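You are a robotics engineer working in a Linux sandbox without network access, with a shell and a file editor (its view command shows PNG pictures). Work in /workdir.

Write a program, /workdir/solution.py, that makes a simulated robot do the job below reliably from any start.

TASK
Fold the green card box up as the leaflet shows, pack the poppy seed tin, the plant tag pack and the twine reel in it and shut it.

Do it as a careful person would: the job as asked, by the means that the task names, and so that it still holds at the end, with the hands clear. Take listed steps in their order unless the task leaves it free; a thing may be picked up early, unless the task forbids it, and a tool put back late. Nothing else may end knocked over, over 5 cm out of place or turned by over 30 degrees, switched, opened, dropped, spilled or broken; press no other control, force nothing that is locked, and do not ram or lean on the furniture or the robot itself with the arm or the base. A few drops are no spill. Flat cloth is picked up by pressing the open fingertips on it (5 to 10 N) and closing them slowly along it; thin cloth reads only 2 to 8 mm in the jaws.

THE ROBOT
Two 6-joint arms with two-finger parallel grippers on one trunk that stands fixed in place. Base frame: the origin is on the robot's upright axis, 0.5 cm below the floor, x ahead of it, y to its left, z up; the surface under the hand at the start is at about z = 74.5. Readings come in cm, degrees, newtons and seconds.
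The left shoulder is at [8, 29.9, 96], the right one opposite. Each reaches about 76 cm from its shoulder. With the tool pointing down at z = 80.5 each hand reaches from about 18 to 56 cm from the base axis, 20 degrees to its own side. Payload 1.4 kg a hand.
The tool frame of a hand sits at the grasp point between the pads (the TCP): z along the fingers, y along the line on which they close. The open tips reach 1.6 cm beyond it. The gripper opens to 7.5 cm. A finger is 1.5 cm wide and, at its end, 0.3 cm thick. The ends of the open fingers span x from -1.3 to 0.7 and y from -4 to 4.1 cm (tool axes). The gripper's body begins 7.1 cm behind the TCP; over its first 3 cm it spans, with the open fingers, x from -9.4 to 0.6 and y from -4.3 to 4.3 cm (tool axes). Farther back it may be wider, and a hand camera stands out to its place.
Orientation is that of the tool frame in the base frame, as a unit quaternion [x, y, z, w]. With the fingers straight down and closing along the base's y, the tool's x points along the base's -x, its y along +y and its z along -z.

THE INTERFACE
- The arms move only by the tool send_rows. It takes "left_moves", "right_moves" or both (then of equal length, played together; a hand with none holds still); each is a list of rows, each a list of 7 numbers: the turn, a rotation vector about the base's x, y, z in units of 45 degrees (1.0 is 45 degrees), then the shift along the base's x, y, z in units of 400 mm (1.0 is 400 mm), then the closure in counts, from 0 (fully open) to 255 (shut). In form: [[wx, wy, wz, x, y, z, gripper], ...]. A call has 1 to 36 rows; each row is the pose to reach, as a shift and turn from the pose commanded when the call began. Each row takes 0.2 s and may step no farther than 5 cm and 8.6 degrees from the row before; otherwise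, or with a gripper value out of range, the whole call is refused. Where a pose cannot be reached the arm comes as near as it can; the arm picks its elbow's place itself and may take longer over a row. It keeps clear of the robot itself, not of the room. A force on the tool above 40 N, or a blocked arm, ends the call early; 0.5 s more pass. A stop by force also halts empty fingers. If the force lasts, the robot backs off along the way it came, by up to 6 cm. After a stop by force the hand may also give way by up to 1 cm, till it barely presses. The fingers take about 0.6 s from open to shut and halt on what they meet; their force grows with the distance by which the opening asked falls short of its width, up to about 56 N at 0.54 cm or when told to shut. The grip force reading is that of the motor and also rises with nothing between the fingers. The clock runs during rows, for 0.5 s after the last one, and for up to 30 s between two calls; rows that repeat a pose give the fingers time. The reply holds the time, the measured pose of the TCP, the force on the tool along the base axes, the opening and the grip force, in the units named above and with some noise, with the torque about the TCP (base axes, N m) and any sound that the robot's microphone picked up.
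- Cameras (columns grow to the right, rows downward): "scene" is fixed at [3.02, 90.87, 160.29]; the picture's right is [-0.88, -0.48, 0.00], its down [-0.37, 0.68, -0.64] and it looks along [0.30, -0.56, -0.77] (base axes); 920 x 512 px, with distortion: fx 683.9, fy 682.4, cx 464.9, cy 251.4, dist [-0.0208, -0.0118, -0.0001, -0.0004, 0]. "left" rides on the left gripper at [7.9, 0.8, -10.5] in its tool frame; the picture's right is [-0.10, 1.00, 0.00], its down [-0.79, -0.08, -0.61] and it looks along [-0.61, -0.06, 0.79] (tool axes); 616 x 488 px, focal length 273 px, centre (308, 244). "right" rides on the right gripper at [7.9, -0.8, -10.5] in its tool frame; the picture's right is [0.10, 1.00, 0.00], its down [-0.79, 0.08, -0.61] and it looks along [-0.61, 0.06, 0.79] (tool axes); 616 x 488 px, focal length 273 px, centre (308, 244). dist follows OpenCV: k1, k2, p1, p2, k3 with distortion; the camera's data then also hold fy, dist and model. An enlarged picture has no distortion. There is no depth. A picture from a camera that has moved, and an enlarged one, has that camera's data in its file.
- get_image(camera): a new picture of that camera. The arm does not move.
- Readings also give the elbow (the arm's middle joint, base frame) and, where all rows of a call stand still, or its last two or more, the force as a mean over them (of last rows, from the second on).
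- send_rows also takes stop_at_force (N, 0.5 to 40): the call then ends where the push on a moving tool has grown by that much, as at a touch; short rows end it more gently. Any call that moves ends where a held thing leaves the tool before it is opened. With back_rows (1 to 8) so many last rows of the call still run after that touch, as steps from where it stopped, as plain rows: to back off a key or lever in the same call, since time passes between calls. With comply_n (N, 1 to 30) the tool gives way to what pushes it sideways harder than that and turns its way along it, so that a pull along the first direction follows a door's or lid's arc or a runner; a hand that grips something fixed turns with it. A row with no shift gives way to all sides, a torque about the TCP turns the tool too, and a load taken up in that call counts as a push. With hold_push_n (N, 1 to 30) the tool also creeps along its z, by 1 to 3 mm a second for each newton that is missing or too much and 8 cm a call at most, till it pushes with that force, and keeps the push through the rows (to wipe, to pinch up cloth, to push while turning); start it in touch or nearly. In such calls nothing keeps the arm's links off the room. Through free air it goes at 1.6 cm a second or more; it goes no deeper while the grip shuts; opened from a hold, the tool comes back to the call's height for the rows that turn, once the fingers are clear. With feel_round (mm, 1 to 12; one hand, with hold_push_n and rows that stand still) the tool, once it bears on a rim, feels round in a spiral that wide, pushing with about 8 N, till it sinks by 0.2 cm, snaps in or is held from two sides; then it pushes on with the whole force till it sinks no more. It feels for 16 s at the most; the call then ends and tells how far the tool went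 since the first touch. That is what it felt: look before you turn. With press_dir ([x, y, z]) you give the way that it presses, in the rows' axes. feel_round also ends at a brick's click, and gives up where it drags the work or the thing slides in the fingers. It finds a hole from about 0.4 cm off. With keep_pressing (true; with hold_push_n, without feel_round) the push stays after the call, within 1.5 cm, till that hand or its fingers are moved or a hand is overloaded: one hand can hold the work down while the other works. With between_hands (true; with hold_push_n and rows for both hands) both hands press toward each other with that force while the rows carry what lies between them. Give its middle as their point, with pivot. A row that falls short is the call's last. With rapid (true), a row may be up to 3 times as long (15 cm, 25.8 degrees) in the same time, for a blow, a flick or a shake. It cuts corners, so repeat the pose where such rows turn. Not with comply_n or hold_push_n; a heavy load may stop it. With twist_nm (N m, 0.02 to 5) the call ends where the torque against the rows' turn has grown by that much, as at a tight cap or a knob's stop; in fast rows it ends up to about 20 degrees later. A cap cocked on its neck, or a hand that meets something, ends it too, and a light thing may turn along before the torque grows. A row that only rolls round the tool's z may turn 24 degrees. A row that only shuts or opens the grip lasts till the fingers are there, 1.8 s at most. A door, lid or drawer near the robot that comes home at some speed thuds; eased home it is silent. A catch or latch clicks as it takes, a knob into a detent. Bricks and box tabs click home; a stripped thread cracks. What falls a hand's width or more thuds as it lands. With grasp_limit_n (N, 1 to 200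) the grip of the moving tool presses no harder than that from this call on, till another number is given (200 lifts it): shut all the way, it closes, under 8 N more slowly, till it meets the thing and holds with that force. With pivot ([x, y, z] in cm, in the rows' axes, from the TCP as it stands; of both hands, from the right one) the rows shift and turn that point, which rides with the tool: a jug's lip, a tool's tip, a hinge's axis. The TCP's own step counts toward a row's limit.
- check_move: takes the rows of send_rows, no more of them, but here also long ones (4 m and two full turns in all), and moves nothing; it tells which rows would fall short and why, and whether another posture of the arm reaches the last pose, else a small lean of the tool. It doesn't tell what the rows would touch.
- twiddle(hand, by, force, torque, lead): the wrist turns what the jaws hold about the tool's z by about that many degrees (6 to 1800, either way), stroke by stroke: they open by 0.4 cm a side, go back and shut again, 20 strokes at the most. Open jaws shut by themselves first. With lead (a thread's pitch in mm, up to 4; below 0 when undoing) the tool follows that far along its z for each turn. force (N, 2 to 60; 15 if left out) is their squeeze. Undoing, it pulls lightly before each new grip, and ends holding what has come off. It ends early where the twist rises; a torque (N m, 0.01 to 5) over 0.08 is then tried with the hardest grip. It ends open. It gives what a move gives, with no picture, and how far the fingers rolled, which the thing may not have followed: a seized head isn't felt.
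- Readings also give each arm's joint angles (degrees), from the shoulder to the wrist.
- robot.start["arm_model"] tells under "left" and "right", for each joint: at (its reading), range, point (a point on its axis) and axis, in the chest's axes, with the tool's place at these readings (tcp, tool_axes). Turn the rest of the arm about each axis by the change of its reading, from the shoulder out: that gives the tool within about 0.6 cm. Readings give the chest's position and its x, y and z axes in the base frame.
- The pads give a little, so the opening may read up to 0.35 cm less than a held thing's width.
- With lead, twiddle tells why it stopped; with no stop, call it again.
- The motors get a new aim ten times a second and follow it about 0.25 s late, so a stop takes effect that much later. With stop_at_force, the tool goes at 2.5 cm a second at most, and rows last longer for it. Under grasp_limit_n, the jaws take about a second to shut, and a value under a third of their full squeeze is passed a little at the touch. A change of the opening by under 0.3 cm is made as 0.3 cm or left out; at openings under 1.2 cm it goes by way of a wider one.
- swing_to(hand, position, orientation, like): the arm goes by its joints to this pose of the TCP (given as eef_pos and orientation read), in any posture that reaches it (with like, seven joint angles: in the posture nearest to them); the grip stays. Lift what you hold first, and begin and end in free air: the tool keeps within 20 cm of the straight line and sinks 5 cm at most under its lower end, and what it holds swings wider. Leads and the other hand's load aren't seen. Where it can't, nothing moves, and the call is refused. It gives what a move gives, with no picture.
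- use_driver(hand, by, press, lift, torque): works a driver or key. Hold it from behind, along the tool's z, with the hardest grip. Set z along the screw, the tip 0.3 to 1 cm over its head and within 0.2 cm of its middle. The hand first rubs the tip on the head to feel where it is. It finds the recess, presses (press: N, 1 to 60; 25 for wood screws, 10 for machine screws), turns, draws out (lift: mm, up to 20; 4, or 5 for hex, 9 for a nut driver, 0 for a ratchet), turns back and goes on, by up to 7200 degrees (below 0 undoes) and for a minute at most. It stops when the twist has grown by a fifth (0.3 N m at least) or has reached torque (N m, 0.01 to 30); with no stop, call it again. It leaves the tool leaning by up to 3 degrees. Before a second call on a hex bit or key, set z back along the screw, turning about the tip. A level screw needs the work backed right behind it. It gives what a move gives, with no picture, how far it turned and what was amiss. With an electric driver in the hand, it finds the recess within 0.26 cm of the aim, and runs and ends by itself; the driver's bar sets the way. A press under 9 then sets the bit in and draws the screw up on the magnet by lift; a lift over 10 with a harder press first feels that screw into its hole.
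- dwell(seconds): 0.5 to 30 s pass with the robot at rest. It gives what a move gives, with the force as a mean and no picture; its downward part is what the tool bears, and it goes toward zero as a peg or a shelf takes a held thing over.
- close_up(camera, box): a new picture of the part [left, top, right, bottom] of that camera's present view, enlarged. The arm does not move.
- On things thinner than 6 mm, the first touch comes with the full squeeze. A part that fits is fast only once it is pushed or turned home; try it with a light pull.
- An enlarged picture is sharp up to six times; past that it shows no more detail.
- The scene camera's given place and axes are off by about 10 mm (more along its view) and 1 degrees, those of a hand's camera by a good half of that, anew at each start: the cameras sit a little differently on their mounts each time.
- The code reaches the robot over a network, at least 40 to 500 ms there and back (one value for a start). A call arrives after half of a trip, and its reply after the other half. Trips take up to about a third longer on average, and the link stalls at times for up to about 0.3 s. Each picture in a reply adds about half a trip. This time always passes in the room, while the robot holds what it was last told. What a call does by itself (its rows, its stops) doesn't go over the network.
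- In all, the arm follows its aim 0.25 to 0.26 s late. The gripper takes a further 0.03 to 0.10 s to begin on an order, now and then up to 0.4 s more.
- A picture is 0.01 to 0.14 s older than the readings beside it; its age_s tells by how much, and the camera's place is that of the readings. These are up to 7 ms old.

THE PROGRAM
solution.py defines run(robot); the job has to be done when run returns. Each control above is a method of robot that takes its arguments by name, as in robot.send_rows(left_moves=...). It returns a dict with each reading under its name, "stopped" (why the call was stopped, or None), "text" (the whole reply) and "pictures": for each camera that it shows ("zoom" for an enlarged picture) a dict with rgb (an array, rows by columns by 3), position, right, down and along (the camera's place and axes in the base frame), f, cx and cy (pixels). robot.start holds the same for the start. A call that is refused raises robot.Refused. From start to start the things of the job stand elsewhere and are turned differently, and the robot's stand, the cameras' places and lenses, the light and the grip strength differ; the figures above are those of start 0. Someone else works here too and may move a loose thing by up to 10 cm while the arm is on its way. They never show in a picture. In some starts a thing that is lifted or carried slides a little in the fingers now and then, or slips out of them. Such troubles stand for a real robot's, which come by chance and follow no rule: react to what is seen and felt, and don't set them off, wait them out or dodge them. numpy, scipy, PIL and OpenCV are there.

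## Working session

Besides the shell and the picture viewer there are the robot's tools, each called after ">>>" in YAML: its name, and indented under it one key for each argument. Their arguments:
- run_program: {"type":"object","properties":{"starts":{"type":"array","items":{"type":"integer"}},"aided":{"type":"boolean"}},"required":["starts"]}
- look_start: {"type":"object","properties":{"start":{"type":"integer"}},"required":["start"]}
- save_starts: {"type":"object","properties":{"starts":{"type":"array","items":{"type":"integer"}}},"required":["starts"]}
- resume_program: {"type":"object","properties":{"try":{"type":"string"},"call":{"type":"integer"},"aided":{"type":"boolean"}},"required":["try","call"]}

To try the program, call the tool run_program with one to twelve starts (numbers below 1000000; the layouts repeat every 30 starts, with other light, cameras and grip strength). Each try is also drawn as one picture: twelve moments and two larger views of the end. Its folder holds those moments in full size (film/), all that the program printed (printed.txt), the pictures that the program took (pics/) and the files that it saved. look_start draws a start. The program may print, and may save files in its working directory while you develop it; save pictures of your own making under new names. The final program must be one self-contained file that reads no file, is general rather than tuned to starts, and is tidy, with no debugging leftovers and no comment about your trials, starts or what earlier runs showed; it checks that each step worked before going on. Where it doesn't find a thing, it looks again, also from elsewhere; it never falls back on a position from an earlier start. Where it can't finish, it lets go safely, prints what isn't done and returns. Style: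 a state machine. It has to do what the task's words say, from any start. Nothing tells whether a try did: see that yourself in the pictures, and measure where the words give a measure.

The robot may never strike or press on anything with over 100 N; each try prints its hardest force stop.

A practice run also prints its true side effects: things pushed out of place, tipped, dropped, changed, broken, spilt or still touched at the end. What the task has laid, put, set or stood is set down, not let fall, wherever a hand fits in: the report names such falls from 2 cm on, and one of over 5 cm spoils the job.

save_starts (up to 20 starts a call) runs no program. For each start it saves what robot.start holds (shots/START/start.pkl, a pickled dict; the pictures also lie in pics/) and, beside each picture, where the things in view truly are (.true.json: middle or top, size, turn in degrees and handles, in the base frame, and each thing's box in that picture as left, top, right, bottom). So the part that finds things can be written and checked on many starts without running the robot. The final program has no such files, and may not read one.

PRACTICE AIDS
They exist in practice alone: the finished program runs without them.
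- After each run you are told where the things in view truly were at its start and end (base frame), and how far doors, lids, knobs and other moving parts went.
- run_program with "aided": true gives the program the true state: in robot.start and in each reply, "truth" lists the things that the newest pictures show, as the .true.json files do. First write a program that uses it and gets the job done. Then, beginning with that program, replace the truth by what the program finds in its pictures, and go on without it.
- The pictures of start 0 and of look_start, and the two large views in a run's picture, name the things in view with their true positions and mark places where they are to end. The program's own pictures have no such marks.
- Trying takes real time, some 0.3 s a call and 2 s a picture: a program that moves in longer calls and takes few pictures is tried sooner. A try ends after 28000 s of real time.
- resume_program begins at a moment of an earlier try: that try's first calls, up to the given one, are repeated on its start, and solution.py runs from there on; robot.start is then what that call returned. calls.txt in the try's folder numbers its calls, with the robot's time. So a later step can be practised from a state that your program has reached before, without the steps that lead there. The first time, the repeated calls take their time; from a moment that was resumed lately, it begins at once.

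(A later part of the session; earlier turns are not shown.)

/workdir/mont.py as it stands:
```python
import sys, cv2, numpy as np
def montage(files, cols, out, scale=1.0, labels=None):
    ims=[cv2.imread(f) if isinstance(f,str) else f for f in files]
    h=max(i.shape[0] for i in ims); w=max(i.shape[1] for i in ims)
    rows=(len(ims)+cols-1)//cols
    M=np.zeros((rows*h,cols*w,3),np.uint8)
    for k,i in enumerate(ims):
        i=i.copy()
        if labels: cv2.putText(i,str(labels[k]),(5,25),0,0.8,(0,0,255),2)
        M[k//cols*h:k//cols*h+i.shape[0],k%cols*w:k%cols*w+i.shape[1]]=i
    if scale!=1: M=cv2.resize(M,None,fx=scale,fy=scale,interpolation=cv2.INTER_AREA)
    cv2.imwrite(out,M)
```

```bash
cd /workdir; sed -n 1,330p dev/ops.py
```

```text
def sided(name, s):
    return name + ("+" if s > 0 else "-")


def touch(box, panel, spot, T, gap=0.0, finger=0):
    """Tip place at which a finger (+1, -1, or 0 for both shut) bears on the outer face of a panel at spot."""
    R, p = box.frame(panel)
    pts = np.vstack([FINGER * [1, f, 1] for f in ((finger,) if finger else (1, -1))]) @ T.T @ R
    over = inside(PANELS[panel][3], pts[:, :2] + spot)
    depth = pts[over, 2].max() if over.any() else 0.0
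    return p + R @ [*spot, -HALF - depth] - T[:, 1] * finger * gap / 2


NO_FORCE = np.zeros(3)
CARRY = 6.6  # height at which goods go over the wall
SIGHT = np.array([-0.28, 0.0, 0.96])


class Moves:
    """Ways of the hands about the box."""

    def __init__(s, bot):
        s.bot, s.left, s.right = bot, bot.left, bot.right
        s.box, s.shapes, s.goods = None, [], {}  # shapes: other crease angles that the box may have just now
        s.holder, s.carrying, s.calibrated = None, None, False

    def other(s, arm):
        return s.bot.left if arm is s.bot.right else s.bot.right

    def leaning(s, arm, extra):
        """A lean of the hand toward its shoulder."""
        return rot(heading(azimuth([6 - s.box.p[0], 30 * arm.side - s.box.p[1]]) + 90), extra)

    def T(s, arm, yaw, lean=0.0, toward=0.0, extra=0.0):
        """A hand posture in the box's frame, mirrored for the right arm."""
        return s.leaning(arm, extra) @ s.box.R @ tool(yaw * arm.side, lean, toward * arm.side)

    def within_reach(s, arm, make, most=35):
        """The waypoints make(extra) for the least extra lean that brings them all within reach."""
        for extra in range(0, most, 4):
            ways = make(extra)
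            if min(arm.margin(w["p"], w["R"]) for w in ways) > 6:
                return ways
        raise Trouble(f"the {arm.name} hand cannot reach {np.round(ways[0]['p'])}")

    def above(s, p, height):
        return np.array([p[0], p[1], max(p[2], s.box.p[2] + height)])

    def over(s, arm, p, R):
        """The place above p that is clear of the box, drawn in toward the shoulder as far as reach asks."""
        height = max(9.0, 2 + max(s.box.on(name, *corner)[2] for name in PANELS for corner in PANELS[name][3]) - s.box.p[2])
        places = [s.above(p, height) + heading(azimuth([6 - p[0], 30 * arm.side - p[1]])) * d for d in np.arange(0, 8, 0.5)]
        return next((place for place in places if arm.margin(place, R) > 4), places[0])

    def travel(s, arm, way):
        """Waypoints that rise clear of the box, swing over and come down to way."""
        p, R = arm.target()
        return [dict(p=s.over(arm, p, R), force=NO_FORCE), dict(p=s.over(arm, way["p"], way["R"]), R=way["R"], gap=way.get("gap", 0), swing=True), way]

    def post(s, arm, place, facing, lean):
        """Bring the open hand to place(T), leaning to the side that its camera is on."""
        def make(extra):
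            T = s.leaning(arm, extra) @ tool(facing * arm.side, lean, facing * arm.side)
            return [dict(p=place(T), R=T, gap=7.5)]
        way, = s.within_reach(arm, make)
        s.let_go(arm)
        if np.linalg.norm(way["p"] - arm.target()[0]) > 2:
            arm.move(*s.travel(arm, way), rest=1, step=3.5, turn=7)

    def aim(s, arm, target, facing=125, lean=22, distance=42):
        """Bring the hand to where its camera looks past the fingers at target."""
        distance = min(distance, 9 + math.hypot(target[0] - 6, target[1] - 30 * arm.side))
        s.post(arm, lambda T: target + T @ (TIP - CAM_P[arm.name] - distance * SIGHT), facing, lean)

    def aside(s, arm):
        s.post(arm, lambda T: np.maximum(s.box.p + [-4, 23 * arm.side, 18], [31, -50, 0]), 130, 30)

    def park(s, arm):
        s.post(arm, lambda T: np.array([30, 32 * arm.side, 96.0]), 150, 10)

    def look(s, arm):
        """Bring the model of the box up to date with the cameras of the free hands; from elsewhere if it doesn't show."""
        before = s.box
        for facing in (125, 100, 150):
            s.aim(arm, s.box.p, facing)
            if not s.holder:
                s.aside(s.other(arm))
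            views = [free.view() for free in (arm, s.other(arm)) if free is not s.holder]
            if s.see(views, HELD if s.holder else FREE if s.calibrated else UNKNOWN):
                if s.holder and np.linalg.norm(s.box.p - before.p) > 2.5:
                    raise Trouble("the box has moved under the holding hand")
                return
            s.box = search_box([View(s.bot.picture("scene")), *views], s.box)
        raise Trouble("the box is not to be seen")

    def see(s, views, pose):
        """Fit the model of the box to the views; tells whether it shows in them."""
        box, share = locate_box(views, s.box, pose, (0.3, 0.15) if s.calibrated else (3, 0.7), s.shapes)
        if share > 0.45:
            s.box = box
        return share > 0.45

    def hold(s, arm, u, v, posture, force, brace=(0, 0), gap=0.0, alone=True):
        """Press the base on to the table with the fingertips."""
        s.let_go(arm)
        if alone:
            s.aside(s.other(arm))
        p = s.box.at(u, arm.side * v, HALF + 0.15 + gap / 2 * math.sin(math.radians(posture[1])))
        way, = s.within_reach(arm, lambda extra: [dict(p=p, R=s.T(arm, *posture, extra), gap=gap)])
        arm.move(*s.travel(arm, dict(way, p=p + 1.2 * Z)), dict(way, n=2), dict(force=-force * Z, n=2), dict(force=s.box.R @ [*brace, -force]))
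        s.holder = arm

    def let_go(s, arm):
        if s.holder is arm:
            s.holder = None
            arm.move(dict(force=NO_FORCE, n=2), dict(p=arm.target()[0] + 2 * Z, n=2))

    def drag(s, arms, place, turn):
        """Slide the flat blank under the fingertips to a place; two hands also turn it."""
        shift, strokes = np.r_[place - s.box.p[:2], 0], {}
        steps = np.linspace(0, 1, 3 + int(np.linalg.norm(shift) + abs(turn) / 5))
        for arm in arms:
            places = [s.box.p + shift * t + rot(Z, turn * (t - 0.5)) @ [-5.5, 11 * arm.side * (len(arms) - 1), 0.3] for t in steps]
            strokes[arm] = s.within_reach(arm, lambda extra: [dict(p=p, R=s.leaning(arm, extra) @ tool(180 - 12 * arm.side, 15, 90 * arm.side)) for p in places], 50)
        s.bot.play({arm: arm.plan([*s.travel(arm, dict(ways[0], p=ways[0]["p"] + 2 * Z)), dict(p=ways[0]["p"] - (0.3 if s.calibrated else 1.2) * Z, n=6)])
                    for arm, ways in strokes.items()})
        for arm, ways in strokes.items():
            down, stroke = (arm.tip()[0] - ways[0]["p"]) * Z, ways[-1]["p"] - ways[0]["p"]
            pull = heading(azimuth(stroke)) * min(3.8, 1.8 + 0.35 * np.linalg.norm(stroke))
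            strokes[arm] = [dict(w, p=w["p"] + down, force=pull - 5 * Z) for w in ways]
            s.note("drag", arm)
        s.bot.play({arm: arm.plan(ways) for arm, ways in strokes.items()}, rest=1)
        s.bot.play({arm: arm.plan([dict(p=arm.tip()[0], force=NO_FORCE, n=2), dict(p=arm.tip()[0] + 3 * Z, n=3)]) for arm in arms})
        s.box = s.box.moved(shift, turn)

    def prise(s, arm, panel, crease, spot, inward, posture, gap, push, lift, angle):
        """Lift a flat panel by pressing a fingertip against its cut edge and carrying that edge up."""
        spot, inward = np.array(spot), np.array(inward, float)

        def make(extra):
            T, ahead = rot(s.box.R[:, 1], -extra) @ s.T(arm, *posture), s.box.R @ [*inward, 0]
            ends = np.vstack([(FINGER[FINGER[:, 2] == 0] + [0, gap / 2, 0]) * [1, f, 1] for f in (1, -1)]) @ T.T
            ends = ends[ends[:, 2] < ends[:, 2].min() + 0.3]
            lead = ahead * (ends @ ahead).max() + Z * ends[:, 2].min()

            def way(th, along, z, force, n):
                box = s.box.but({crease: th})
                R, p = box.frame(panel)
                return dict(p=p + R @ [*(spot + inward * along), z] - lead, R=T, gap=gap, force=R @ force, n=n, box=box, axes=R)
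            ways = [way(0, -0.55, 1.5, [0, 0, 0], 1), way(0, -0.55, -HALF, [0, 0, 0], 3), way(0, -0.55, -HALF, [0, 0, -4], 2),
                    way(0, 0.3, -HALF, [*inward * push, -3], 5), way(0, 0.3, -HALF, [*inward * push, 0], 4)]
            return ways + [way(th, 0.3, -HALF, [*inward * push, lift * min(1, th / 12)], 2) for th in np.arange(4, angle + 1, 4.0)]
        ways = s.within_reach(arm, make)
        arm.move(*s.travel(arm, ways[0]))
        arm.move(*ways[1:3])
        arm.move(ways[3])
        arm.move(ways[4])
        s.note("bite", arm)
        s.follow(arm, ways[5:] + ways[-1:] * 2, 5, 3, (0, 0, 1))
        s.note("prise", arm)
        s.bot.wait(1.0)
        arm.move(dict(p=ways[-1]["p"] - s.box.R @ [*inward * 2.0, 0], force=np.zeros(3), n=3))

    def sweep(s, arm, panel, spot, states, posture, force, gap=0.0):
        """Waypoints at which a fingertip bears on spot while the box goes through these states (crease angles)."""
        states = [st if isinstance(st, dict) else {panel: st} for st in states]

        def make(extra):
            ways = []
            for state in states:
                box, th = s.box.but(state), state.get(panel)
                T, axes = s.T(arm, *(posture(th) if callable(posture) else posture), extra), box.frame(panel)[0]
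                p = touch(box, panel, spot(th) if callable(spot) else spot, T, gap, -np.sign(gap * T[:, 1] @ axes[:, 2]))
                ways.append(dict(p=s.above(p, 0.35), R=T, gap=gap, force=axes[:, 2] * force, box=box, axes=axes))
            return ways
        return s.within_reach(arm, make)

    def follow(s, arm, ways, most=5.0, chunk=3, free=(1, 1, 1)):
        """Go through waypoints in short stages, adding up to most newtons where the card holds the fingers back."""
        more = np.zeros(3)
        for i in range(0, len(ways), chunk):
            part = ways[i:i + chunk]
            axes = part[-1]["axes"]
            for _ in range(4):
                arm.move(*[dict(w, force=w["force"] + w["axes"] @ more) for w in part])
                more += 0.7 * arm.shortfall(axes, free)
                more *= min(1.0, most / (np.linalg.norm(more) + 1e-9))
                if (arm.target()[0] - arm.tip()[0]) @ axes[:, 2] < 0.6 or np.linalg.norm(more) > most - 0.01:
                    break
                part = [dict(part[-1], n=1)]
            if (arm.target()[0] - arm.tip()[0]) @ axes[:, 2] > 2.5:
                s.note("stuck", arm)
                raise Trouble("the card does not give way")

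    def prise_side(s, arm):
        panel = sided("side", arm.side)
        s.prise(arm, panel, panel, (-1.5, 14.39 * arm.side), (0, -arm.side), (180, 12, 90), 4.0, 11, 4.5, 40)
        s.look(arm)

    def fold_side(s, arm):
        panel, sd = sided("side", arm.side), arm.side
        ways = s.sweep(arm, panel, (-1, 12.7 * sd), np.linspace(20, 142, 19), (180, 40, 90), 3.5)
        arm.move(*s.travel(arm, dict(p=s.box.at(-1, 15.6 * sd, 0.6), R=ways[0]["R"], gap=0)))
        if s.box.angles[panel] < 30:
            depth = min(1.2, 6.2 * math.sin(math.radians(s.box.angles[panel])) - 0.45)
            first = s.sweep(arm, panel, lambda th: (-1, sd * (14.39 - depth * math.cos(math.radians(50 - th)))), np.linspace(s.box.angles[panel], 65, 12), (180, 40, 90), 4)
            push = -s.box.R[:, 1] * sd * 4
            arm.move(dict(p=s.box.at(-1, 15.3 * sd, 0), force=-2 * Z, n=2), dict(p=s.box.at(-1, (14.5 - 0.65 * depth) * sd, 0), force=push - Z, n=4))
            s.note("under", arm)
            s.follow(arm, [dict(w, force=w["force"] - w["axes"][:, 1] * sd * 3, n=2) for w in first], 5, 2, (0, 0, 1))
            s.note("first", arm)
        arm.move(dict(ways[0], n=4, force=NO_FORCE))
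        s.follow(arm, ways[1:] + ways[-1:] * 6)
        s.note("over", arm)
        s.bot.wait(4.0)
        arm.move(*[dict(w, force=NO_FORCE) for w in ways[:4:-2]])
        s.box = s.box.but({panel: 82})
        s.look(arm)

    def fold_front_ear(s, arm):
        panel = sided("fear", arm.side)

        def spot(th):
            return -11.0, arm.side * np.interp(th, [0, 70], [10.5, 11.5])

        def posture(th):
            return np.interp(th, [0, 45], [180, 222]), np.interp(th, [30, 75, 105], [12, 20, 10]), np.interp(th, [0, 70], [90, 155])
        s.fold_ear(arm, panel, s.sweep(arm, panel, spot, np.linspace(-15, 115, 14), posture, 0.7, 3.0), 7, 72)

    def fold_back_ear(s, arm):
        panel = sided("bear", arm.side)
        s.fold_ear(arm, panel, s.sweep(arm, panel, (10.0, arm.side * 12.0), np.linspace(-20, 152, 18), (180, 6, 90), 0.7), 8, 86)

    def fold_ear(s, arm, panel, ways, back_to, rest):
        arm.move(*s.travel(arm, dict(ways[0], force=NO_FORCE, box=s.box)))
        s.follow(arm, ways[1:] + ways[-1:] * 2, 1, 3)
        s.note("ear", arm)
        s.bot.wait(3.0)
        arm.move(*[dict(w, force=NO_FORCE) for w in ways[back_to:][::-1]])
        s.box = s.box.but({panel: rest})
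        s.look(arm)

    def carried(s, panel, spot, T, boxes, **more):
        """Waypoints of a hand that has pinched a panel at spot, as the box goes through these states."""
        grip = s.box.frame(panel)[0].T @ T
        return [dict(p=box.on(panel, *spot), R=box.frame(panel)[0] @ grip, box=box, axes=box.frame(panel)[0], **more) for box in boxes]

    def pinch(s, arm, way, gap, via=()):
        """Come in from above, or along the fingers by way of other postures, and shut them on the card."""
        first, *more = [dict(p=w["p"] - 4.2 * w["R"][:, 2], R=w["R"], gap=gap) for w in via] or [dict(p=way["p"] + 4 * Z, R=way["R"], gap=gap)]
        s.park(s.other(arm))
        arm.move(*s.travel(arm, first), *more, dict(p=[way, *via][-1]["p"], n=4), dict(p=way["p"], gap=0, n=5), rest=2)
        s.note("pinch", arm)
        if not 0.08 < arm.opening() < 0.7:
            raise Trouble("the fingers have not got hold of the card")

    def unpinch(s, arm, gap, out=Z):
        arm.move(dict(force=NO_FORCE), dict(gap=gap, n=4), dict(p=arm.target()[0] + 4 * out, n=3))

    def tilt_front(s, arm):
        """Break the front crease by tipping the box over it while the front wall stays on the table."""
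        panel = sided("side", arm.side)
        T = rot(s.box.R[:, 0], arm.side * (s.box.angles[panel] - 90)) @ s.T(arm, 180, 18, 0)
        flat = s.box.but({"front": 0})
        ways = s.carried(panel, (-4.2, 11.2 * arm.side), T, [flat.but({"front": th}, "front") for th in np.linspace(0, 52, 12)], force=-4 * Z)
        s.pinch(arm, ways[0], 2.5)
        arm.move(*ways)
        s.note("tilt", arm)
        s.bot.wait(3.0)
        arm.move(*ways[::-1])
        s.unpinch(arm, 2.5)
        s.box = s.box.but({"front": 23})
        s.look(arm)

    def roll_front(s, arm):
        sd = arm.side
        spot = (-15.3, 5.3 * sd)

        def make(extra):
            T, ways = s.T(arm, 90, 33, 90, extra), []
            finger = np.sign(T[:, 1] @ s.box.R[:, 0])
            for turn in np.arange(20, 271, 10.0):
                bend = max(np.interp(turn, [20, 50], [0, 10]), turn - 90)
                top = min(0.85 * bend, 90)
                box = s.box.but({"front": turn - bend, "top": top, "inner": bend - top})
                pad = touch(box, "inner", spot, T, 0, finger)
                reach = (s.box.R.T @ (pad - s.box.p))[0] + 6.81
                gap = 0.0 if turn < 90 else float(np.clip(reach + np.interp(turn, [180, 220], [1.0, 0]), 0, 7.5))
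                normal = box.frame("inner")[0][:, 2]
                force = normal * np.interp(turn, [90, 120], [2, 4])
                if turn > 180:
                    force = -np.interp(turn, [190, 230, 270], [4.5, 5, 6]) * Z + s.box.R[:, 0] * 2
                ways.append(dict(p=s.above(pad - T[:, 1] * finger * gap / 2, 0.3), R=T, gap=gap, force=force, box=box, n=1 + (turn > 180), axes=box.frame("inner")[0]))
            return ways
        ways = s.within_reach(arm, make)
        if s.box.angles["top"] > 30:
            # A wall that has sprung back keeps its bends: the near finger stands it up, then the far one steps on the inner wall.
            behind = [dict(ways[0], p=s.box.at(u + 3.75, spot[1], z), gap=7.5, force=NO_FORCE, box=s.box) for u, z in ((-12, 3.2), (-8, 3.4), (-6.8, 3.6), (-6.9, 4.4))]
            rising, bending, sinking = behind[:2], behind[2:], [dict(ways[18], force=NO_FORCE, n=5)] + ways[18:23]
        else:
            rising, bending, sinking = ways[:8], ways[8:17], ways[17:23]
        arm.move(*s.travel(arm, dict(rising[0], p=rising[0]["p"] - s.box.R[:, 0], force=NO_FORCE, box=s.box)), grasp_limit_n=14)
        s.follow(arm, rising, 4, 3)
        s.holder.move(dict(p=s.holder.target()[0] + s.box.R[:, 1] * sd * 1.1, gap=4.5, n=6), rest=3, grasp_limit_n=5)
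        s.note("clamp", s.holder)
        s.follow(arm, bending, 4, 3)
        s.holder.move(dict(p=s.holder.target()[0] + s.box.R[:, 1] * -sd * 0.5, gap=6.4, n=3), rest=1, grasp_limit_n=200)
        arm.move(*sinking, rest=1)
        s.note("roll", arm)
        arm.move(dict(force=-9 * Z, n=2), rest=1)
        s.note("low", arm)
        arm.move(dict(p=s.box.at(-6.3, spot[1], 0.6), force=-3 * Z, gap=0, n=6), rest=5, grasp_limit_n=200)
        s.note("squeeze", arm)
        s.box = s.box.but({"front": 90, "top": 80, "inner": 100, "side+": 89, "side-": 89, "fear+": 90, "fear-": 90})
        for squeeze in (8, 10, 12):
            arm.move(dict(gap=0), rest=3, grasp_limit_n=squeeze)
            arm.move(dict(p=s.box.at(-6.3, spot[1], 0.3), force=-2 * squeeze * Z, n=4), rest=2)
            s.note("stroke", arm)
            arm.move(dict(force=-3 * Z, n=2))
            if s.bot.clicks >= 2:
                break
            arm.move(dict(gap=1.4, force=NO_FORCE, n=3), dict(p=s.box.at(-6.3, spot[1], 1.5), n=3), dict(gap=0, n=3))
        s.hold(s.holder, 3.5, 5.5, (173, 20, 90), 12, alone=False)
        arm.move(dict(gap=3.0, force=NO_FORCE, n=4), grasp_limit_n=200)

    def lock_front(s, arm):
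        T = s.T(arm, 90, 38, 160)
        p = s.box.at(-5.85, 3.0 * arm.side, 4.9) - T @ [-0.4, -0.75 * np.sign(T[:, 1] @ s.box.R[:, 0]), -2.6]
        arm.move(dict(p=s.above(arm.target()[0], 7)), dict(p=s.above(p, 7), R=T, gap=0), dict(p=p + 1.5 * Z), dict(p=p, n=2))
        for force in (8, 16, 24):
```

```bash
cd /workdir; sed -n 330,580p dev/ops.py; cat dev/model.py
```

```text
        for force in (8, 16, 24):
            if force < 20 or s.bot.clicks < 2:
                arm.move(dict(force=s.box.R @ [-0.2 * force, 0, -force], n=2), rest=1)
                s.note("press", arm)
        s.bot.wait(3.0)
        arm.move(dict(force=NO_FORCE, n=2), dict(p=p + 2 * Z, n=2))
        s.box = s.box.but({"top": 88, "inner": 92})

    def tilt_back(s, arm):
        """Stand the box on its back wall; half way up it is drawn near, where the wrist can lean farthest."""
        def ways(angles, places, press):
            steps = np.linspace(0, 1, 2 + int(abs(angles[1] - angles[0]) / 4 + abs(places[1] - places[0])))
            boxes = [flat.but({"back": np.interp(t, (0, 1), angles)}, "back").moved(X * (np.interp(t, (0, 1), places) - x) + Z * 0.4 * (not press)) for t in steps]
            return s.carried(sided("side", arm.side), (2.5, 12.2 * arm.side), s.T(arm, 180, 51, 180), boxes, force=-press * Z)
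        x, flat = s.box.p[0], s.box.but({"back": 0})
        start, stand = ways((0, 52), (x, x), 3), [w for w in ways((32, 89), (28.5, 28.5), 4) if arm.margin(w["p"], w["R"]) > 4]
        s.pinch(arm, start[0], 2.5)
        arm.move(*start, *ways((52, 28), (x, x), 0), *ways((28, 32), (x, 28.5), 0))
        arm.move(*stand, rest=1)
        s.bot.wait(6.0)
        s.note("tilt", arm)
        arm.move(*stand[:3:-1], *ways((45, 45), (28.5, 36), 0), *ways((45, 0), (36, 36), 0))
        s.note("down", arm)
        s.box = s.box.moved(X * (36 - x)).but({"back": 33, "lid": 0.5})
        s.unpinch(arm, 2.5)
        s.look(arm)

    def slide(s, arm, place, turn, slack=1.0):
        """Take the box by its right side and slide it to a place and heading."""
        start, shift = azimuth(s.box.R[:, 0]), np.r_[place - s.box.p[:2], 0]
        if np.linalg.norm(shift) < slack and abs(turn - start) < 3.5 * slack:
            return
        steps = np.linspace(0, 1, 2 + int(max(abs(turn - start) / 5, np.linalg.norm(shift))))
        boxes = [s.box.moved(shift * t, (turn - start) * t) for t in steps]
        ways = s.within_reach(arm, lambda extra: s.carried("side-", (0, -12.2), s.T(arm, 180, 0, 0, extra), boxes))
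        s.pinch(arm, ways[0], 2.5)
        arm.move(*ways, rest=1)
        s.box = boxes[-1]
        s.unpinch(arm, 2.5)
        s.look(arm)

    def fold_flap(s, arm, panel, spot, facing, last, lean, swivel, shift=0.0, sink=0.0):
        """Pinch a flap of the raised lid and turn it far over, while the box bears on the table and swivels along."""
        out, back, rest = np.cross(Z, [*PANELS[panel][2], 0]), s.box.angles["back"], 0.635 * (last - 11)
        first = max(30, s.box.angles[panel])

        def make(extra):
            grip = rot(Z, lean + math.copysign(extra, lean)) @ np.array([np.cross(out, facing * Z), facing * Z, -out]).T

            def way(th, t=0.0, sunk=0.0, z=0.0):
                box = s.box.moved(shift * t, swivel * t).but({"back": back - sunk}).but({"back": back, panel: th}, "back")
                return dict(p=box.on(panel, *spot, z), R=box.frame(panel)[0] @ grip, box=box)
            return ([way(th, z=-1.0) for th in np.linspace(90, first, 4)] + [way(first + (last - first) * t, t, sink * t) for t in np.linspace(0, 1, 26)]
                    + [way(last + (rest - last) * t, 1, sink * (1 - t)) for t in np.linspace(0, 1, 12)])
        ways = s.within_reach(arm, make, 17)
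        s.pinch(arm, ways[4], 7.0, ways[:4])
        arm.move(*[dict(w, force=-Z) for w in ways[4:30]])
        s.note("over", arm)
        s.bot.wait(15.0)
        arm.move(*ways[30:])
        s.box = ways[-1]["box"]
        s.unpinch(arm, 3.0, -arm.target()[1][:, 2])
        s.look(arm)

    def spot(s, name, places):
        """Look for one of the goods at these places, from several sides; whatever else shows is noted too."""
        for facing, lean, least in ((112, 20, 2.3), (140, 8, 2.3), (95, 30, 2.0)):
            for place in places:
                arm = s.left if place[1] > s.box.p[1] - 9 else s.right
                s.aside(s.other(arm))
                s.aim(arm, place, facing, lean, 38)
                found = find_goods(arm.view(), np.r_[place[:2], s.box.p[2] + GOODS_TOP], 22, least)
                s.goodnote(found)
                s.goods.update(found)
                if name in found:
                    return found[name]
        raise Trouble(f"the {name} is not to be seen")

    def leeway(s, thing):
        """How far a thing keeps within the room that the shut lid's wings and flap leave in the box."""
        u, v, _ = ((footprint(thing) - s.box.p) @ s.box.R).T
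        return min(u.min() + 5.3, 6.7 - u.max(), 8.9 - np.abs(v).max())

    def free_place(s, name, slot):
        """The thing as it would lie at the free place of the box that is nearest to its slot."""
        thing, others = s.goods[name], cKDTree(np.vstack([[0, 0, 0], *(footprint(s.goods[other]) for other in s.goods if other != name)]))
        options = []
        for turn in (None,) if thing.across is None else (0, 90):
            for du, dv in np.mgrid[-7:7.1:0.7, -11.2:11.3:0.7].reshape(2, -1).T:
                there = Thing(s.box.at(slot[0] + du, slot[1] + dv, GOODS_TOP), thing.width, None if turn is None else azimuth(s.box.R[:, 0]) + turn)
                if s.leeway(there) > 1:
                    options.append((min(others.query(footprint(there))[0].min(), 0.9) - 0.1 * math.hypot(du, dv) - 0.004 * (turn or 0), there))
        return max(options, key=lambda option: option[0])[1]

    def grips(s, name, there):
        """The arm, and its waypoints at the thing and at its place in the box, that keep the hand clearest of all else."""
        obstacles = [footprint(s.goods[other]) - down * Z for other in s.goods if other != name for down in (0, 0.8, 1.6)]
        obstacles = cKDTree(np.vstack(obstacles + [s.box.surface(panel) for panel in NAMES[1:]]))

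        def best(arm, thing, lean):
            home, gap = azimuth([6 - thing.p[0], 30 * arm.side - thing.p[1]]), min(7.5, thing.width + (1.3 if s.leeway(thing) > -2 else 2.8))
            hand, options = np.vstack([(FINGER[::4] + [0, gap / 2, 0]) * [1, f, 1] for f in (1, -1)] + [HAND_HULL]), [(-9, None)]
            for yaw in home + np.arange(-60, 61, 15) if thing.across is None else (thing.across + 90, thing.across - 90):
                T = tool(yaw, lean, yaw)
                p = thing.p - (GOODS_TOP - 0.3) * Z + T[:, 2] * [1, 1, 0]
                if min(arm.margin(p + way, T) for way in (0, CARRY * Z, -7 * T[:, 2])) > 4:
                    room = min(obstacles.query(p + hand @ T.T)[0].min(), (p + hand @ T.T)[:, 0].min() - 16, 1.5)
                    options.append((room + 0.3 * heading(yaw) @ heading(110 * arm.side), dict(p=p, R=T, gap=gap)))
            return max(options, key=lambda option: option[0])
        plans = [(arm, lean, best(arm, s.goods[name], lean), best(arm, there, lean)) for arm in (s.right, s.left) for lean in range(0, 46, 5)]
        arm, _, take, put = max(plans, key=lambda plan: min(plan[2][0] - 0.4, plan[3][0]) + 0.2 * (plan[2][0] + plan[3][0]) - 0.01 * plan[1])
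        if min(take[0], put[0]) < 0:
            raise Trouble(f"no hand can get at the {name}")
        s.gripnote(arm, _, take, put)
        return arm, take[1], put[1]

    def pick_up(s, arm, name, take):
        thing, hover = s.goods[name], dict(take, p=take["p"] - 7 * take["R"][:, 2], gap=7.5)
        s.park(s.other(arm))
        arm.move(*s.travel(arm, hover), rest=1)
        now = find_goods(arm.view(), thing.p, 7, 2.0).get(name)
        s.goodnote({name: now} if now else {})
        if now is None or np.linalg.norm(now.p - thing.p) > 2:
            raise Trouble(f"the {name} is no longer where it was")
        closing = take["R"][:, 1]
        take = dict(take, p=take["p"] + (now.p - thing.p + closing * ((now.p - thing.p) @ closing)) / 2)
        arm.move(dict(take, p=take["p"] - 3 * take["R"][:, 2], n=3), rest=1)
        take["p"] = take["p"] + (arm.target()[0] - arm.tip()[0]) * [0.7, 0.7, 0]
        arm.move(dict(take, force=-1.5 * Z, n=5), rest=1)
        s.note("land", arm)
        if arm.tip()[0][2] - take["p"][2] > 1.2:
            raise Trouble(f"a finger has come down on the {name}")
        arm.move(dict(gap=0, force=NO_FORCE, n=3), rest=4, grasp_limit_n=12)
        s.note("grip", arm)
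        if abs(arm.opening() - thing.width) > 1:
            raise Trouble(f"the fingers have not got hold of the {name}")
        s.carrying = arm, dict(p=take["p"], R=take["R"])

    def put_down(s, arm, name, put):
        """Carry what the hand holds low round the raised lid and over the wall, and set it down."""
        p, width = arm.target()[0], arm.opening()
        u, v, _ = s.box.R.T @ (p - s.box.p)
        arm.move(dict(p=p + 3 * Z, n=4), dict(p=s.box.at(min(u, 2), np.clip(v, -17, 17), CARRY), n=3), step=1.5)
        if arm.opening() > width - 1:
            arm.move(dict(p=put["p"] + CARRY * Z, R=put["R"]), dict(p=put["p"] + 3 * Z, n=3), rest=1, step=1.5)
            place = put["p"] + (arm.target()[0] - arm.tip()[0]) * [0.7, 0.7, 0]
        if arm.opening() < width - 1:
            s.carrying = None
            raise Trouble(f"the {name} has slipped from the fingers")
        arm.move(dict(p=place + Z, n=2), dict(p=place, force=-Z, n=4), rest=1)
        s.note("put", arm)
        if arm.tip()[0][2] - place[2] > 1.7 and arm.opening() > width - 1:
            raise Trouble(f"the {name} does not come down to the floor of the box")
        s.carrying = None
        arm.move(dict(gap=width + 0.9, force=NO_FORCE, n=3), rest=2)
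        arm.move(dict(p=place + CARRY * Z, n=4), grasp_limit_n=200)

    def release(s):
        """Put back what is being carried, take the load off both hands, open them a little and draw them out."""
        s.bot.wait(0.5)
        for arm in s.bot.arms:
            arm.restart()
        if s.carrying:
            (arm, take), s.carrying = s.carrying, None
            arm.move(dict(p=s.above(arm.tip()[0], CARRY)), dict(take, p=take["p"] + CARRY * Z), dict(take, n=6), rest=1)
        s.holder = None
        for arm in s.bot.arms:
            p, T = arm.tip()
            arm.move(dict(gap=min(7.5, arm.opening() + 1.2), n=4), dict(p=p - 2 * T[:, 2] + 2 * Z, n=6), grasp_limit_n=12)
            arm.move(dict(), grasp_limit_n=200)

    def on_lid(s, arm, back, lid, inset=3.5, tuck=None, lean=0.0, gap=7.5):
        """The far finger on the lid, inset from its front edge; given tuck, the near finger bends the flap to that angle."""
        box, v = s.box.but({"back": back, "lid": lid, "tuck": tuck or s.box.angles["tuck"]}), 3.0 * arm.side
        axes, far = box.frame("lid")[0], box.on("lid", 23.71 - inset, v, -HALF)
        force = axes[:, 2] * 2.0
        if back + lid <= 90:
            far, force = box.on("lid", 23.71, v) + s.box.R @ [HALF, 0, -0.2 - inset], -s.box.R[:, 0] * back / 70
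        elif lid > 61:
            axes, force = tool(0), s.box.R @ [np.interp(tuck or 0, [80, 110], [-0.7, 3]), 0, -np.interp(back + lid, [165, 172], [2.5, 5])]
        if tuck:
            span = s.box.R.T @ (far - box.on("tuck", 26.5, v, -HALF))
            lean, gap = math.degrees(math.atan2(span[2], span[0])), np.linalg.norm(span)
        T = s.T(arm, 90, lean, 180)
        return dict(p=far - T[:, 1] * arm.side * gap / 2, R=T, gap=gap, box=box, axes=axes, force=force)

    def lid_contact(s, arm):
        """The lid's angle and the far finger's inset, as the place of that finger tells them."""
        p, T = arm.tip()
        u, _, z = s.box.R.T @ (p + T[:, 1] * arm.side * arm.opening() / 2 - s.box.at(6.66, 0, 4.71))
        return math.degrees(math.atan2(-u, z)), float(np.clip(12.34 - math.hypot(u, z), 2.5, 4.5))

    def hold_front_wall(s, arm):
        """Press on the end of the front wall's top, where the lid's flap passes by."""
        p = s.box.at(-6.4, arm.side * 8.2, 5.1)
        arm.move(*s.travel(arm, dict(p=p + 1.5 * Z, R=s.T(arm, 180, 55, 100), gap=0)), rest=1)
        arm.move(dict(p=p + (arm.target()[0] - arm.tip()[0]) * [0.7, 0.7, 0], force=-2 * Z, n=3), dict(force=-13 * Z, n=3), rest=1)
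        s.holder = arm
        s.note("hold", arm)
        if np.linalg.norm(arm.tip()[0] - p) > 1.2:
            raise Trouble("the fingers have slipped off the front wall")

    def bring_lid_over(s, arm):
        """Push the back wall up and the lid three quarters of the way down."""
        back, lid = s.box.angles["back"], max(0, s.box.angles["lid"])
        states = [(b, lid) for b in np.arange(min(back, 89), 90, 5.0) if b + lid < 156] + [(90, th) for th in np.linspace(lid, 66, 2 + int(abs(66 - lid) / 3.5))]
        ways = [s.on_lid(arm, b, th, lean=np.interp(b + th, [30, 70], [10, 0])) for b, th in states]
        arm.move(*s.travel(arm, dict(ways[0], p=ways[0]["p"] + s.box.R[:, 0] * 1.5, force=NO_FORCE)))
        s.follow(arm, ways, 2, 4)
        s.note("up %.0f %.1f" % s.lid_contact(arm), arm)

    def tuck_in(s, arm):
        """Bend the flap in between the fingers and lead it down behind the front wall."""
        arm.move(dict(s.on_lid(arm, 90, 66, tuck=min(60, s.box.angles["tuck"])), n=8), *[s.on_lid(arm, 90 - 5 * t, 66 + 5 * t, tuck=60 + 58 * t) for t in np.linspace(0, 1, 16)])
        s.note("bend", arm)
        s.follow(arm, [s.on_lid(arm, 85, lid, tuck=118) for lid in np.linspace(73, 82, 6)], 2, 3, (0, 0, 1))
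        s.note("down", arm)
        if arm.tip()[0][2] - arm.target()[0][2] > 0.8:
            raise Trouble("the flap has caught on the front wall")
        lean, gap = math.degrees(math.acos(-arm.target()[1][2, 2])), arm.gap
        arm.move(*[s.on_lid(arm, 86, 83, lean=lean - (lean + 5) * t, gap=gap + (4.2 - gap) * t) for t in np.linspace(0, 1, 10)])
        s.note("level", arm)
        s.follow(arm, [s.on_lid(arm, 87, 83 + 6 * t, lean=-5, gap=4.2 + 3.3 * t) for t in np.linspace(0, 1, 6)], 2, 6, (0, 0, 1))
        s.note("open %.0f %.1f" % s.lid_contact(arm), arm)
        if s.lid_contact(arm)[0] < 76:
            raise Trouble("the flap has not stayed behind the front wall")
        s.box = s.box.but({"back": 87, "lid": 88, "tuck": 90, "bear+": 89, "bear-": 89})

    def watch(s, arm):
        """Take the holding hand off the front wall, sideways, and turn its camera on the box."""
        p, T = arm.target()
        s.holder = None
        arm.move(dict(force=NO_FORCE, n=2), dict(p=p + Z, n=2), dict(p=p + 2 * Z - 8 * T[:, 2]))
        s.aim(arm, s.box.p, 115, 40, 36)
        s.see([arm.view()], FREE)

    def press_lid(s, arm, force):
        """Press the lid home, then ease the finger up to see whether it stays."""
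        inset = s.lid_contact(arm)[1]
        ways = [s.on_lid(arm, 89, th, inset, lean=-5) for th in np.linspace(77, 93, 10)]
        arm.move(*ways[3:], dict(force=-force * Z, n=4), rest=8)
        s.note("home", arm)
        arm.move(*ways[::-1], rest=3)
        s.note("out", arm)
        s.box = s.box.but({"back": 88, "lid": 93, "tuck": 86})
        s.see([s.other(arm).view()], FREE)
HALF = 0.15
def mirror(poly):
    return [(u, -v) for u, v in poly][::-1]
def both(half):
    return half + mirror(half)
_SIDE = [(6.32, 9.66), (6.32, 14.39), (-6.32, 14.39), (-6.32, 9.66)]
_FEAR = [(-6.32, 10.01), (-6.32, 14.19), (-10.25, 14.19), (-12.23, 13.17), (-12.23, 10.01)]
_BEAR = [(11.7, 10.01), (11.7, 13.22), (9.7, 14.2), (6.32, 14.2), (6.32, 10.01)]
_WING = [(22.97, 9.24), (21.44, 13.17), (16.25, 13.17), (14.83, 12.49), (13.57, 11.71), (12.65, 10.87), (12.14, 10.01), (11.96, 9.24)]
# name: parent, a point of the crease, its axis, outline (counter-clockwise, in the flat blank)
PANELS = {
    "base": (None, None, None, both([(6.66, 9.66), (-6.66, 9.66)])),
    "side+": ("base", (0, 9.66), (1, 0), _SIDE),
    "side-": ("base", (0, -9.66), (-1, 0), mirror(_SIDE)),
    "fear+": ("side+", (-6.32, 0), (0, 1), _FEAR),
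    "fear-": ("side-", (-6.32, 0), (0, 1), mirror(_FEAR)),
    "bear+": ("side+", (6.32, 0), (0, -1), _BEAR),
    "bear-": ("side-", (6.32, 0), (0, -1), mirror(_BEAR)),
    "front": ("base", (-6.66, 0), (0, 1), both([(-6.66, 9.8), (-11.36, 9.8)])),
    "top": ("front", (-11.36, 0), (0, 1), both([(-11.36, 9.38), (-12.04, 9.35)])),
    "inner": ("top", (-12.04, 0), (0, 1), both([(-12.04, 9.35), (-16.41, 9.07), (-16.41, 7.04), (-16.71, 6.89), (-16.71, 3.74), (-16.41, 3.57)])),
    "back": ("base", (6.66, 0), (0, -1), both([(11.37, 9.66), (6.66, 9.66)])),
    "lid": ("back", (11.37, 0), (0, -1), both([(23.71, 9.24), (11.37, 9.24)])),
    "wing+": ("lid", (0, 9.24), (1, 0), _WING),
    "wing-": ("lid", (0, -9.24), (-1, 0), mirror(_WING)),
    "tuck": ("lid", (23.71, 0), (0, -1), both([(27.53, 7.61), (23.71, 8.75)])),
}
NAMES = list(PANELS)


def chain(name):
    return [name] + chain(PANELS[name][0]) if PANELS[name][0] else []


HANGS_ON = np.array([[crease in chain(name) for crease in NAMES] for name in NAMES])


class Box:
    """Pose of the base panel and the angle of every crease."""

    def __init__(self, R, p, angles=None):
        self.R, self.p = R, p
        self.angles = dict(angles or dict.fromkeys(PANELS, 0.0))

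    def but(self, angles, keep="base"):
        """The box with some creases at other angles while one panel keeps its place."""
        shape = Box(np.eye(3), np.zeros(3), {**self.angles, **angles})
        (R0, p0), (R1, p1) = self.frame(keep), shape.frame(keep)
        return Box(R0 @ R1.T, p0 - R0 @ R1.T @ p1, shape.angles)

    def moved(self, shift=0.0, turn=0.0):
        return Box(rot(Z, turn) @ self.R, self.p + shift, self.angles)

    def at(self, u, v, z=0.0):
        return self.p + self.R @ [u, v, z]

    def frame(self, name):
        """Turn and shift that take a point of the flat blank to where this panel has it."""
        parent, point, axis, _ = PANELS[name]
        if parent is None:
            return self.R, self.p
        R, p = self.frame(parent)
        turn, c = rot([*axis, 0], self.angles[name]), np.array([*point, 0.0])
        return R @ turn, p + R @ (c - turn @ c)

    def on(self, name, u, v, z=0.0):
        R, p = self.frame(name)
        return p + R @ [u, v, z]

    def surface(self, name):
        """Points all over a panel."""
        poly, (R, p) = np.array(PANELS[name][3]), self.frame(name)
        grid = np.stack(np.meshgrid(*(np.linspace(low + 0.01, high - 0.01, 2 + int(3 * (high - low))) for low, high in zip(poly.min(0), poly.max(0)))), -1).reshape(-1, 2)
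        return p + grid[inside(poly, grid)] @ R[:, :2].T

    def creases(self):
        """Axis and a point of every panel's crease."""
        rows = [(self.frame(name)[0] @ [*axis, 0], self.on(name, *point)) if point else (Z, self.p) for name, (_, point, axis, _) in PANELS.items()]
        return map(np.array, zip(*rows))
```

```bash
cd /workdir; cat nt.sh; cat mk.py; cat last.py; ls -d */ | head -20; ls runs | tail -12
```

```text
#!/bin/bash
# nt.sh RUN START 'state k' lines [width]
sed -n "/^== $3 /,\$p" runs/$1_start$2/notes.txt | head -${4:-20} | sed -E 's/ (fear[+-]|top|inner) [0-9]+\/[0-9]+//g; s/  +/ /g; s/\[ /[/g' | cut -c1-${5:-150}
"""mk.py [until] [run step]: builds solution.py for practice"""
import os,sys,glob,pickle
until=sys.argv[1] if len(sys.argv)>1 else 'fin'; res=''
if len(sys.argv)>3:
    d=sorted(glob.glob('runs/'+sys.argv[2]+'*'))[-1]; b=pickle.load(open(d+'/saves.pkl','rb'))[sys.argv[3]]; res=b.hex(); print('try',d.split('/')[-1],'call',pickle.loads(b)['n'])
src=''.join(open('dev/%s.py'%n).read()+'\n' for n in open('dev/order.txt').read().split())
open('solution.py','w').write(src+'\nUNTIL=%r\nRESUME=%r\nCHEAT=%r\n'%(until,res,bool(os.environ.get('CHEAT'))))
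compile(src,'solution.py','exec')
import sys,glob
from mont import *
d=sys.argv[1] if '/' in sys.argv[1] else sorted(glob.glob('runs/'+sys.argv[1]+'*'))[-1]
f=sorted(glob.glob(d+'/pics/*.png'))
sel=eval('f['+sys.argv[2]+']') if ':' in sys.argv[2] else [f[int(i)] for i in sys.argv[2].split(',')]
montage(sel,int(sys.argv[3]) if len(sys.argv)>3 else 3,'m.png',float(sys.argv[4]) if len(sys.argv)>4 else 1,[x.split('/')[-1][:-4] for x in sel])
__pycache__/
dev/
old/
pics/
runs/
shots/
start0/
080_start4
080_start5
081_start15
081_start4
082_start4
083_start4
084_start2
084_start20
084_start28
084_start3
084_start5
084_start7
```

```bash
cd /workdir; ./nt.sh 084 20 'shut_lid 1' 14 260; echo; ./nt.sh 084 3 'shut_lid 1' 14 260; echo; ./nt.sh 083 4 'shut_lid 1' 24 260; echo; ./nt.sh 081 15 'shut_lid 1' 24 260
```

```text
== shut_lid 1 662 t 850.6
668 hold r [-6.5 -8.2 4.6] e [-0.2 -0.2 -0.5] F [-3 -5 19] g 0.0 box (38.8, 11.3, -1.0, 0)
688 up 62 4.2 l [-4.3 2.9 8.4] e [0.8 -0.1 -0.1] F [1 1 4] g 7.51 bear- 90 back 91 lid 61 box (38.4, 11.7, 2.0, 0)
690 bend l [-3.6 3.2 7.3] e [-1.1 0.2 -0.4] F [-3 -1 7] g 3.58 front 90 side+ 90 lid 78 tuck 75 box (39.4, 11.1, -5.0, 0)
694 down l [-2.6 3. 6.8] e [0.3 0. 1.1] F [-10 0 19] g 3.55 front 91 wing- 103 tuck 76 box (40.8, 10.2, -13.0, 0)
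FAIL shut_lid 694 Trouble('the flap has caught on the front wall')
== recover 2 694 t 883.3
709 LOOK 26 0.66 [36.7 8.5] -20 err [0.3 0.6] -0.1 bear+ 93/86 back 43/45 lid 42/40
== shut_lid 2 709 t 897.9
713 pinch l [-0.1 -10.1 2.3] e [-0.1 -0.3 -0.2] F [-1 2 2] g 0.22 inner 86 top 94 front 89 bear- 86 back 30 wing- 89 bear+ 86 lid 36 tuck 77 box (37.7, 7.8, -21.0, 1)
723 LOOK 27 0.79 [39. 12.3] 0 err [0. 0.1] -0.1 back 38/37 lid 35/35
729 hold r [-6.4 -8.2 4.6] e [-0.1 -0.3 -0.5] F [-2 -4 18] g 0.0 back 37 wing- 88 bear+ 85 lid 35 tuck 79 box (39.8, 11.8, -1.0, 0)
745 up 68 3.4 l [-5.4 3.2 8. ] e [-0.3 0.2 -0.5] F [0 1 1] g 7.51 bear- 87 back 22 bear+ 88 lid 88 tuck 105
747 bend l [-1.9 2.7 7.4] e [0.6 -0.3 -0.3] F [4 -2 -2] g 3.49

== shut_lid 1 716 t 1139.2
722 hold r [-6.2 -8.4 4.7] e [0.2 -0.5 -0.4] F [-2 -6 18] g 0.0 box (37.9, 12.7, -1.0, 0)
742 up 65 3.9 l [-4.7 2.9 8.3] e [0.4 -0.1 -0.2] F [1 0 2] g 7.51 inner 85 top 94 front 90 side- 90 back 91 lid 65 bear- 90 box (37.6, 13.0, 1.0, 0)
744 bend l [-3.1 3.1 7.6] e [-0.6 0.1 -0.1] F [-2 -2 5] g 3.7 lid 78 tuck 76 box (38.9, 12.2, -7.0, 0)
750 down l [-2.6 3. 6.9] e [0.3 0. 1.1] F [-10 0 21] g 3.7 wing- 98 box (40.0, 11.7, -12.0, 0)
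FAIL shut_lid 750 Trouble('the flap has caught on the front wall')
== recover 1 750 t 1184.0
765 LOOK 30 0.82 [38.2 9.9] -11 err [0.6 -1.1] -6.1 back 48/91 lid 42/42
== shut_lid 2 765 t 1202.8
769 pinch l [-0. -9.7 2. ] e [-0. -0.1 -0.5] F [0 0 2] g 0.22 inner 84 top 95 front 89 bear+ 85 back 27 lid 37 tuck 77 wing- 88 bear- 84 box (38.0, 9.8, -12.0, 1)
779 LOOK 31 0.70 [38.2 13. ] 0 err [0.1 -0.1] 0.0 bear- 91/85 back 34/30 lid 37/37
785 hold r [-6.1 -8.3 4.6] e [0.3 -0.4 -0.5] F [-2 -7 18] g 0.0 side+ 90 bear+ 86 back 35 tuck 79 bear- 85 box (38.5, 12.8, -2.0, 0)
801 up 67 3.3 l [-5.4 3.1 8.3] e [-0.3 0.1 -0.2] F [0 0 1] g 7.51 front 90 back 22 lid 89 tuck 105 box (38.5, 12.9, -2.0, 0)
803 bend l [-1.8 2.5 7.6] e [0.8 -0.5 -0.1] F [1 -2 -2] g 3.51

== shut_lid 1 667 t 923.0
673 hold r [-6.6 -8.2 4.5] e [-0.3 -0.2 -0.6] F [-2 -5 17] g 0.0 front 89 top 90 inner 89 fear+ 90 side+ 90 fear- 90 side- 89 back 34 bear+ 87 bear- 85 wing- 92 wing+ 94 lid -1 tuck 78 box (36.8, 18.7, 0.0, 0)
691 up 66 3.8 l [-4.8 2.8 8.1] e [0.3 -0.2 -0.3] F [1 2 2] g 7.27 back 91 bear+ 89 bear- 90 lid 67 box (36.7, 18.8, 1.0, 0)
693 bend l [-2.4 2.9 7.7] e [0.1 -0.1 0. ] F [1 0 0] g 3.46 back 85 lid 73 tuck 113 box (37.1, 18.6, -1.0, 0)
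697 down l [-2.8 2.8 5.6] e [0.2 -0.2 -0.2] F [-1 0 3] g 3.46 back 86 wing- 91 lid 83 tuck 115 box (37.1, 18.6, -2.0, 0)
699 level l [-3.6 3. 6.6] e [0.2 -0. -0.1] F [-2 0 4] g 4.09 lid 85 tuck 92 box (37.1, 18.6, -1.0, 0)
701 open 79 4.0 l [-5.2 2.8 6.5] e [0.4 -0.2 0.7] F [1 0 10] g 7.49 bear- 89
706 LOOK 0 0.76 [38.3 18.8] -2 err [-0. 0.4] -0.2 back 88/87 lid 86/87
708 home l [-5.9 2.7 4.9] e [-0.1 -0.3 0. ] F [-2 -1 17] g 7.45 back 88 wing+ 93 lid 96 tuck 84 box (37.1, 18.7, -1.0, 0)
710 out l [-6.1 3. 7. ] e [-0.5 -0. -0.3] F [0 0 -2] g 7.51
711 LOOK 1 0.76 [38.6 19.4] -1 err [0.3 1. ] 0.1 back 75/88 lid 106/96
717 LOOK 2 0.82 [38.3 18.3] -1 err [0. -0.1] 0.3 back 87/88 lid 100/96
== shut_lid 2 717 t 982.1
== finish 1 717 t 982.1
END {} finish

== shut_lid 1 677 t 926.6
695 up 41 3.4 l [-2.9 3.9 11.4] e [-0. -0.1 0. ] F [5 -2 1] g 7.4 inner 88 top 91 front 90 back 85 bear+ 90 lid 41 box (38.1, 10.3, -1.0, 1)
706 LOOK 26 0.57 [34.5 11.4] 6 err [-0.3 0.4] -3.7 back 62/91 lid 83/48
706 free 49 4.5 l [-2.6 3.5 9.4] e [0.8 -0.2 0.6] F [4 1 4] g 7.45 front 89 back 91 lid 48 tuck 75 box (34.7, 10.4, 5.0, 0)
708 bend l [0.6 4.1 8.1] e [0.1 0.1 0.3] F [-2 0 3] g 3.83 back 84 lid 68 tuck 134 box (36.4, 11.2, 5.0, 0)
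712 down l [1.1 4.2 6.1] e [0. 0.2 0.1] F [-2 1 5] g 3.85 back 86 bear+ 89 wing+ 93 lid 79 tuck 132 box (37.7, 11.5, 5.0, 0)
714 open l [-3.7 4. 6. ] e [0.2 0. -0.1] F [-1 2 2] g 6.07 back 88 bear+ 90 lid 84 tuck 93 box (37.7, 11.4, 5.0, 0)
715 LOOK 27 0.69 [37.6 12.4] 6 err [0.3 0.6] 2.0 front 98/89 back 87/88 lid 86/84
717 home l [-4.5 3.9 5. ] e [-0.3 -0.1 0.1] F [1 0 17] g 6.07 back 90 lid 90 tuck 91 box (36.9, 12.0, 7.0, 0)
719 out l [-4.7 4.1 6.4] e [-0.8 0.1 -0.4] F [-1 -1 -2] g 6.07 back 87 bear+ 89 lid 88 tuck 90
720 LOOK 28 0.68 [37. 13.3] 7 err [0.5 1. ] 1.0 front 99/89 back 75/87 lid 105/88
726 LOOK 29 0.78 [36.6 12.5] 8 err [0. -0.1] 0.2 front 100/89 back 89/87 lid 94/88
== shut_lid 2 726 t 982.9
== finish 1 726 t 982.9
END {'place_blank': 3, 'back_wall': 3} finish
```

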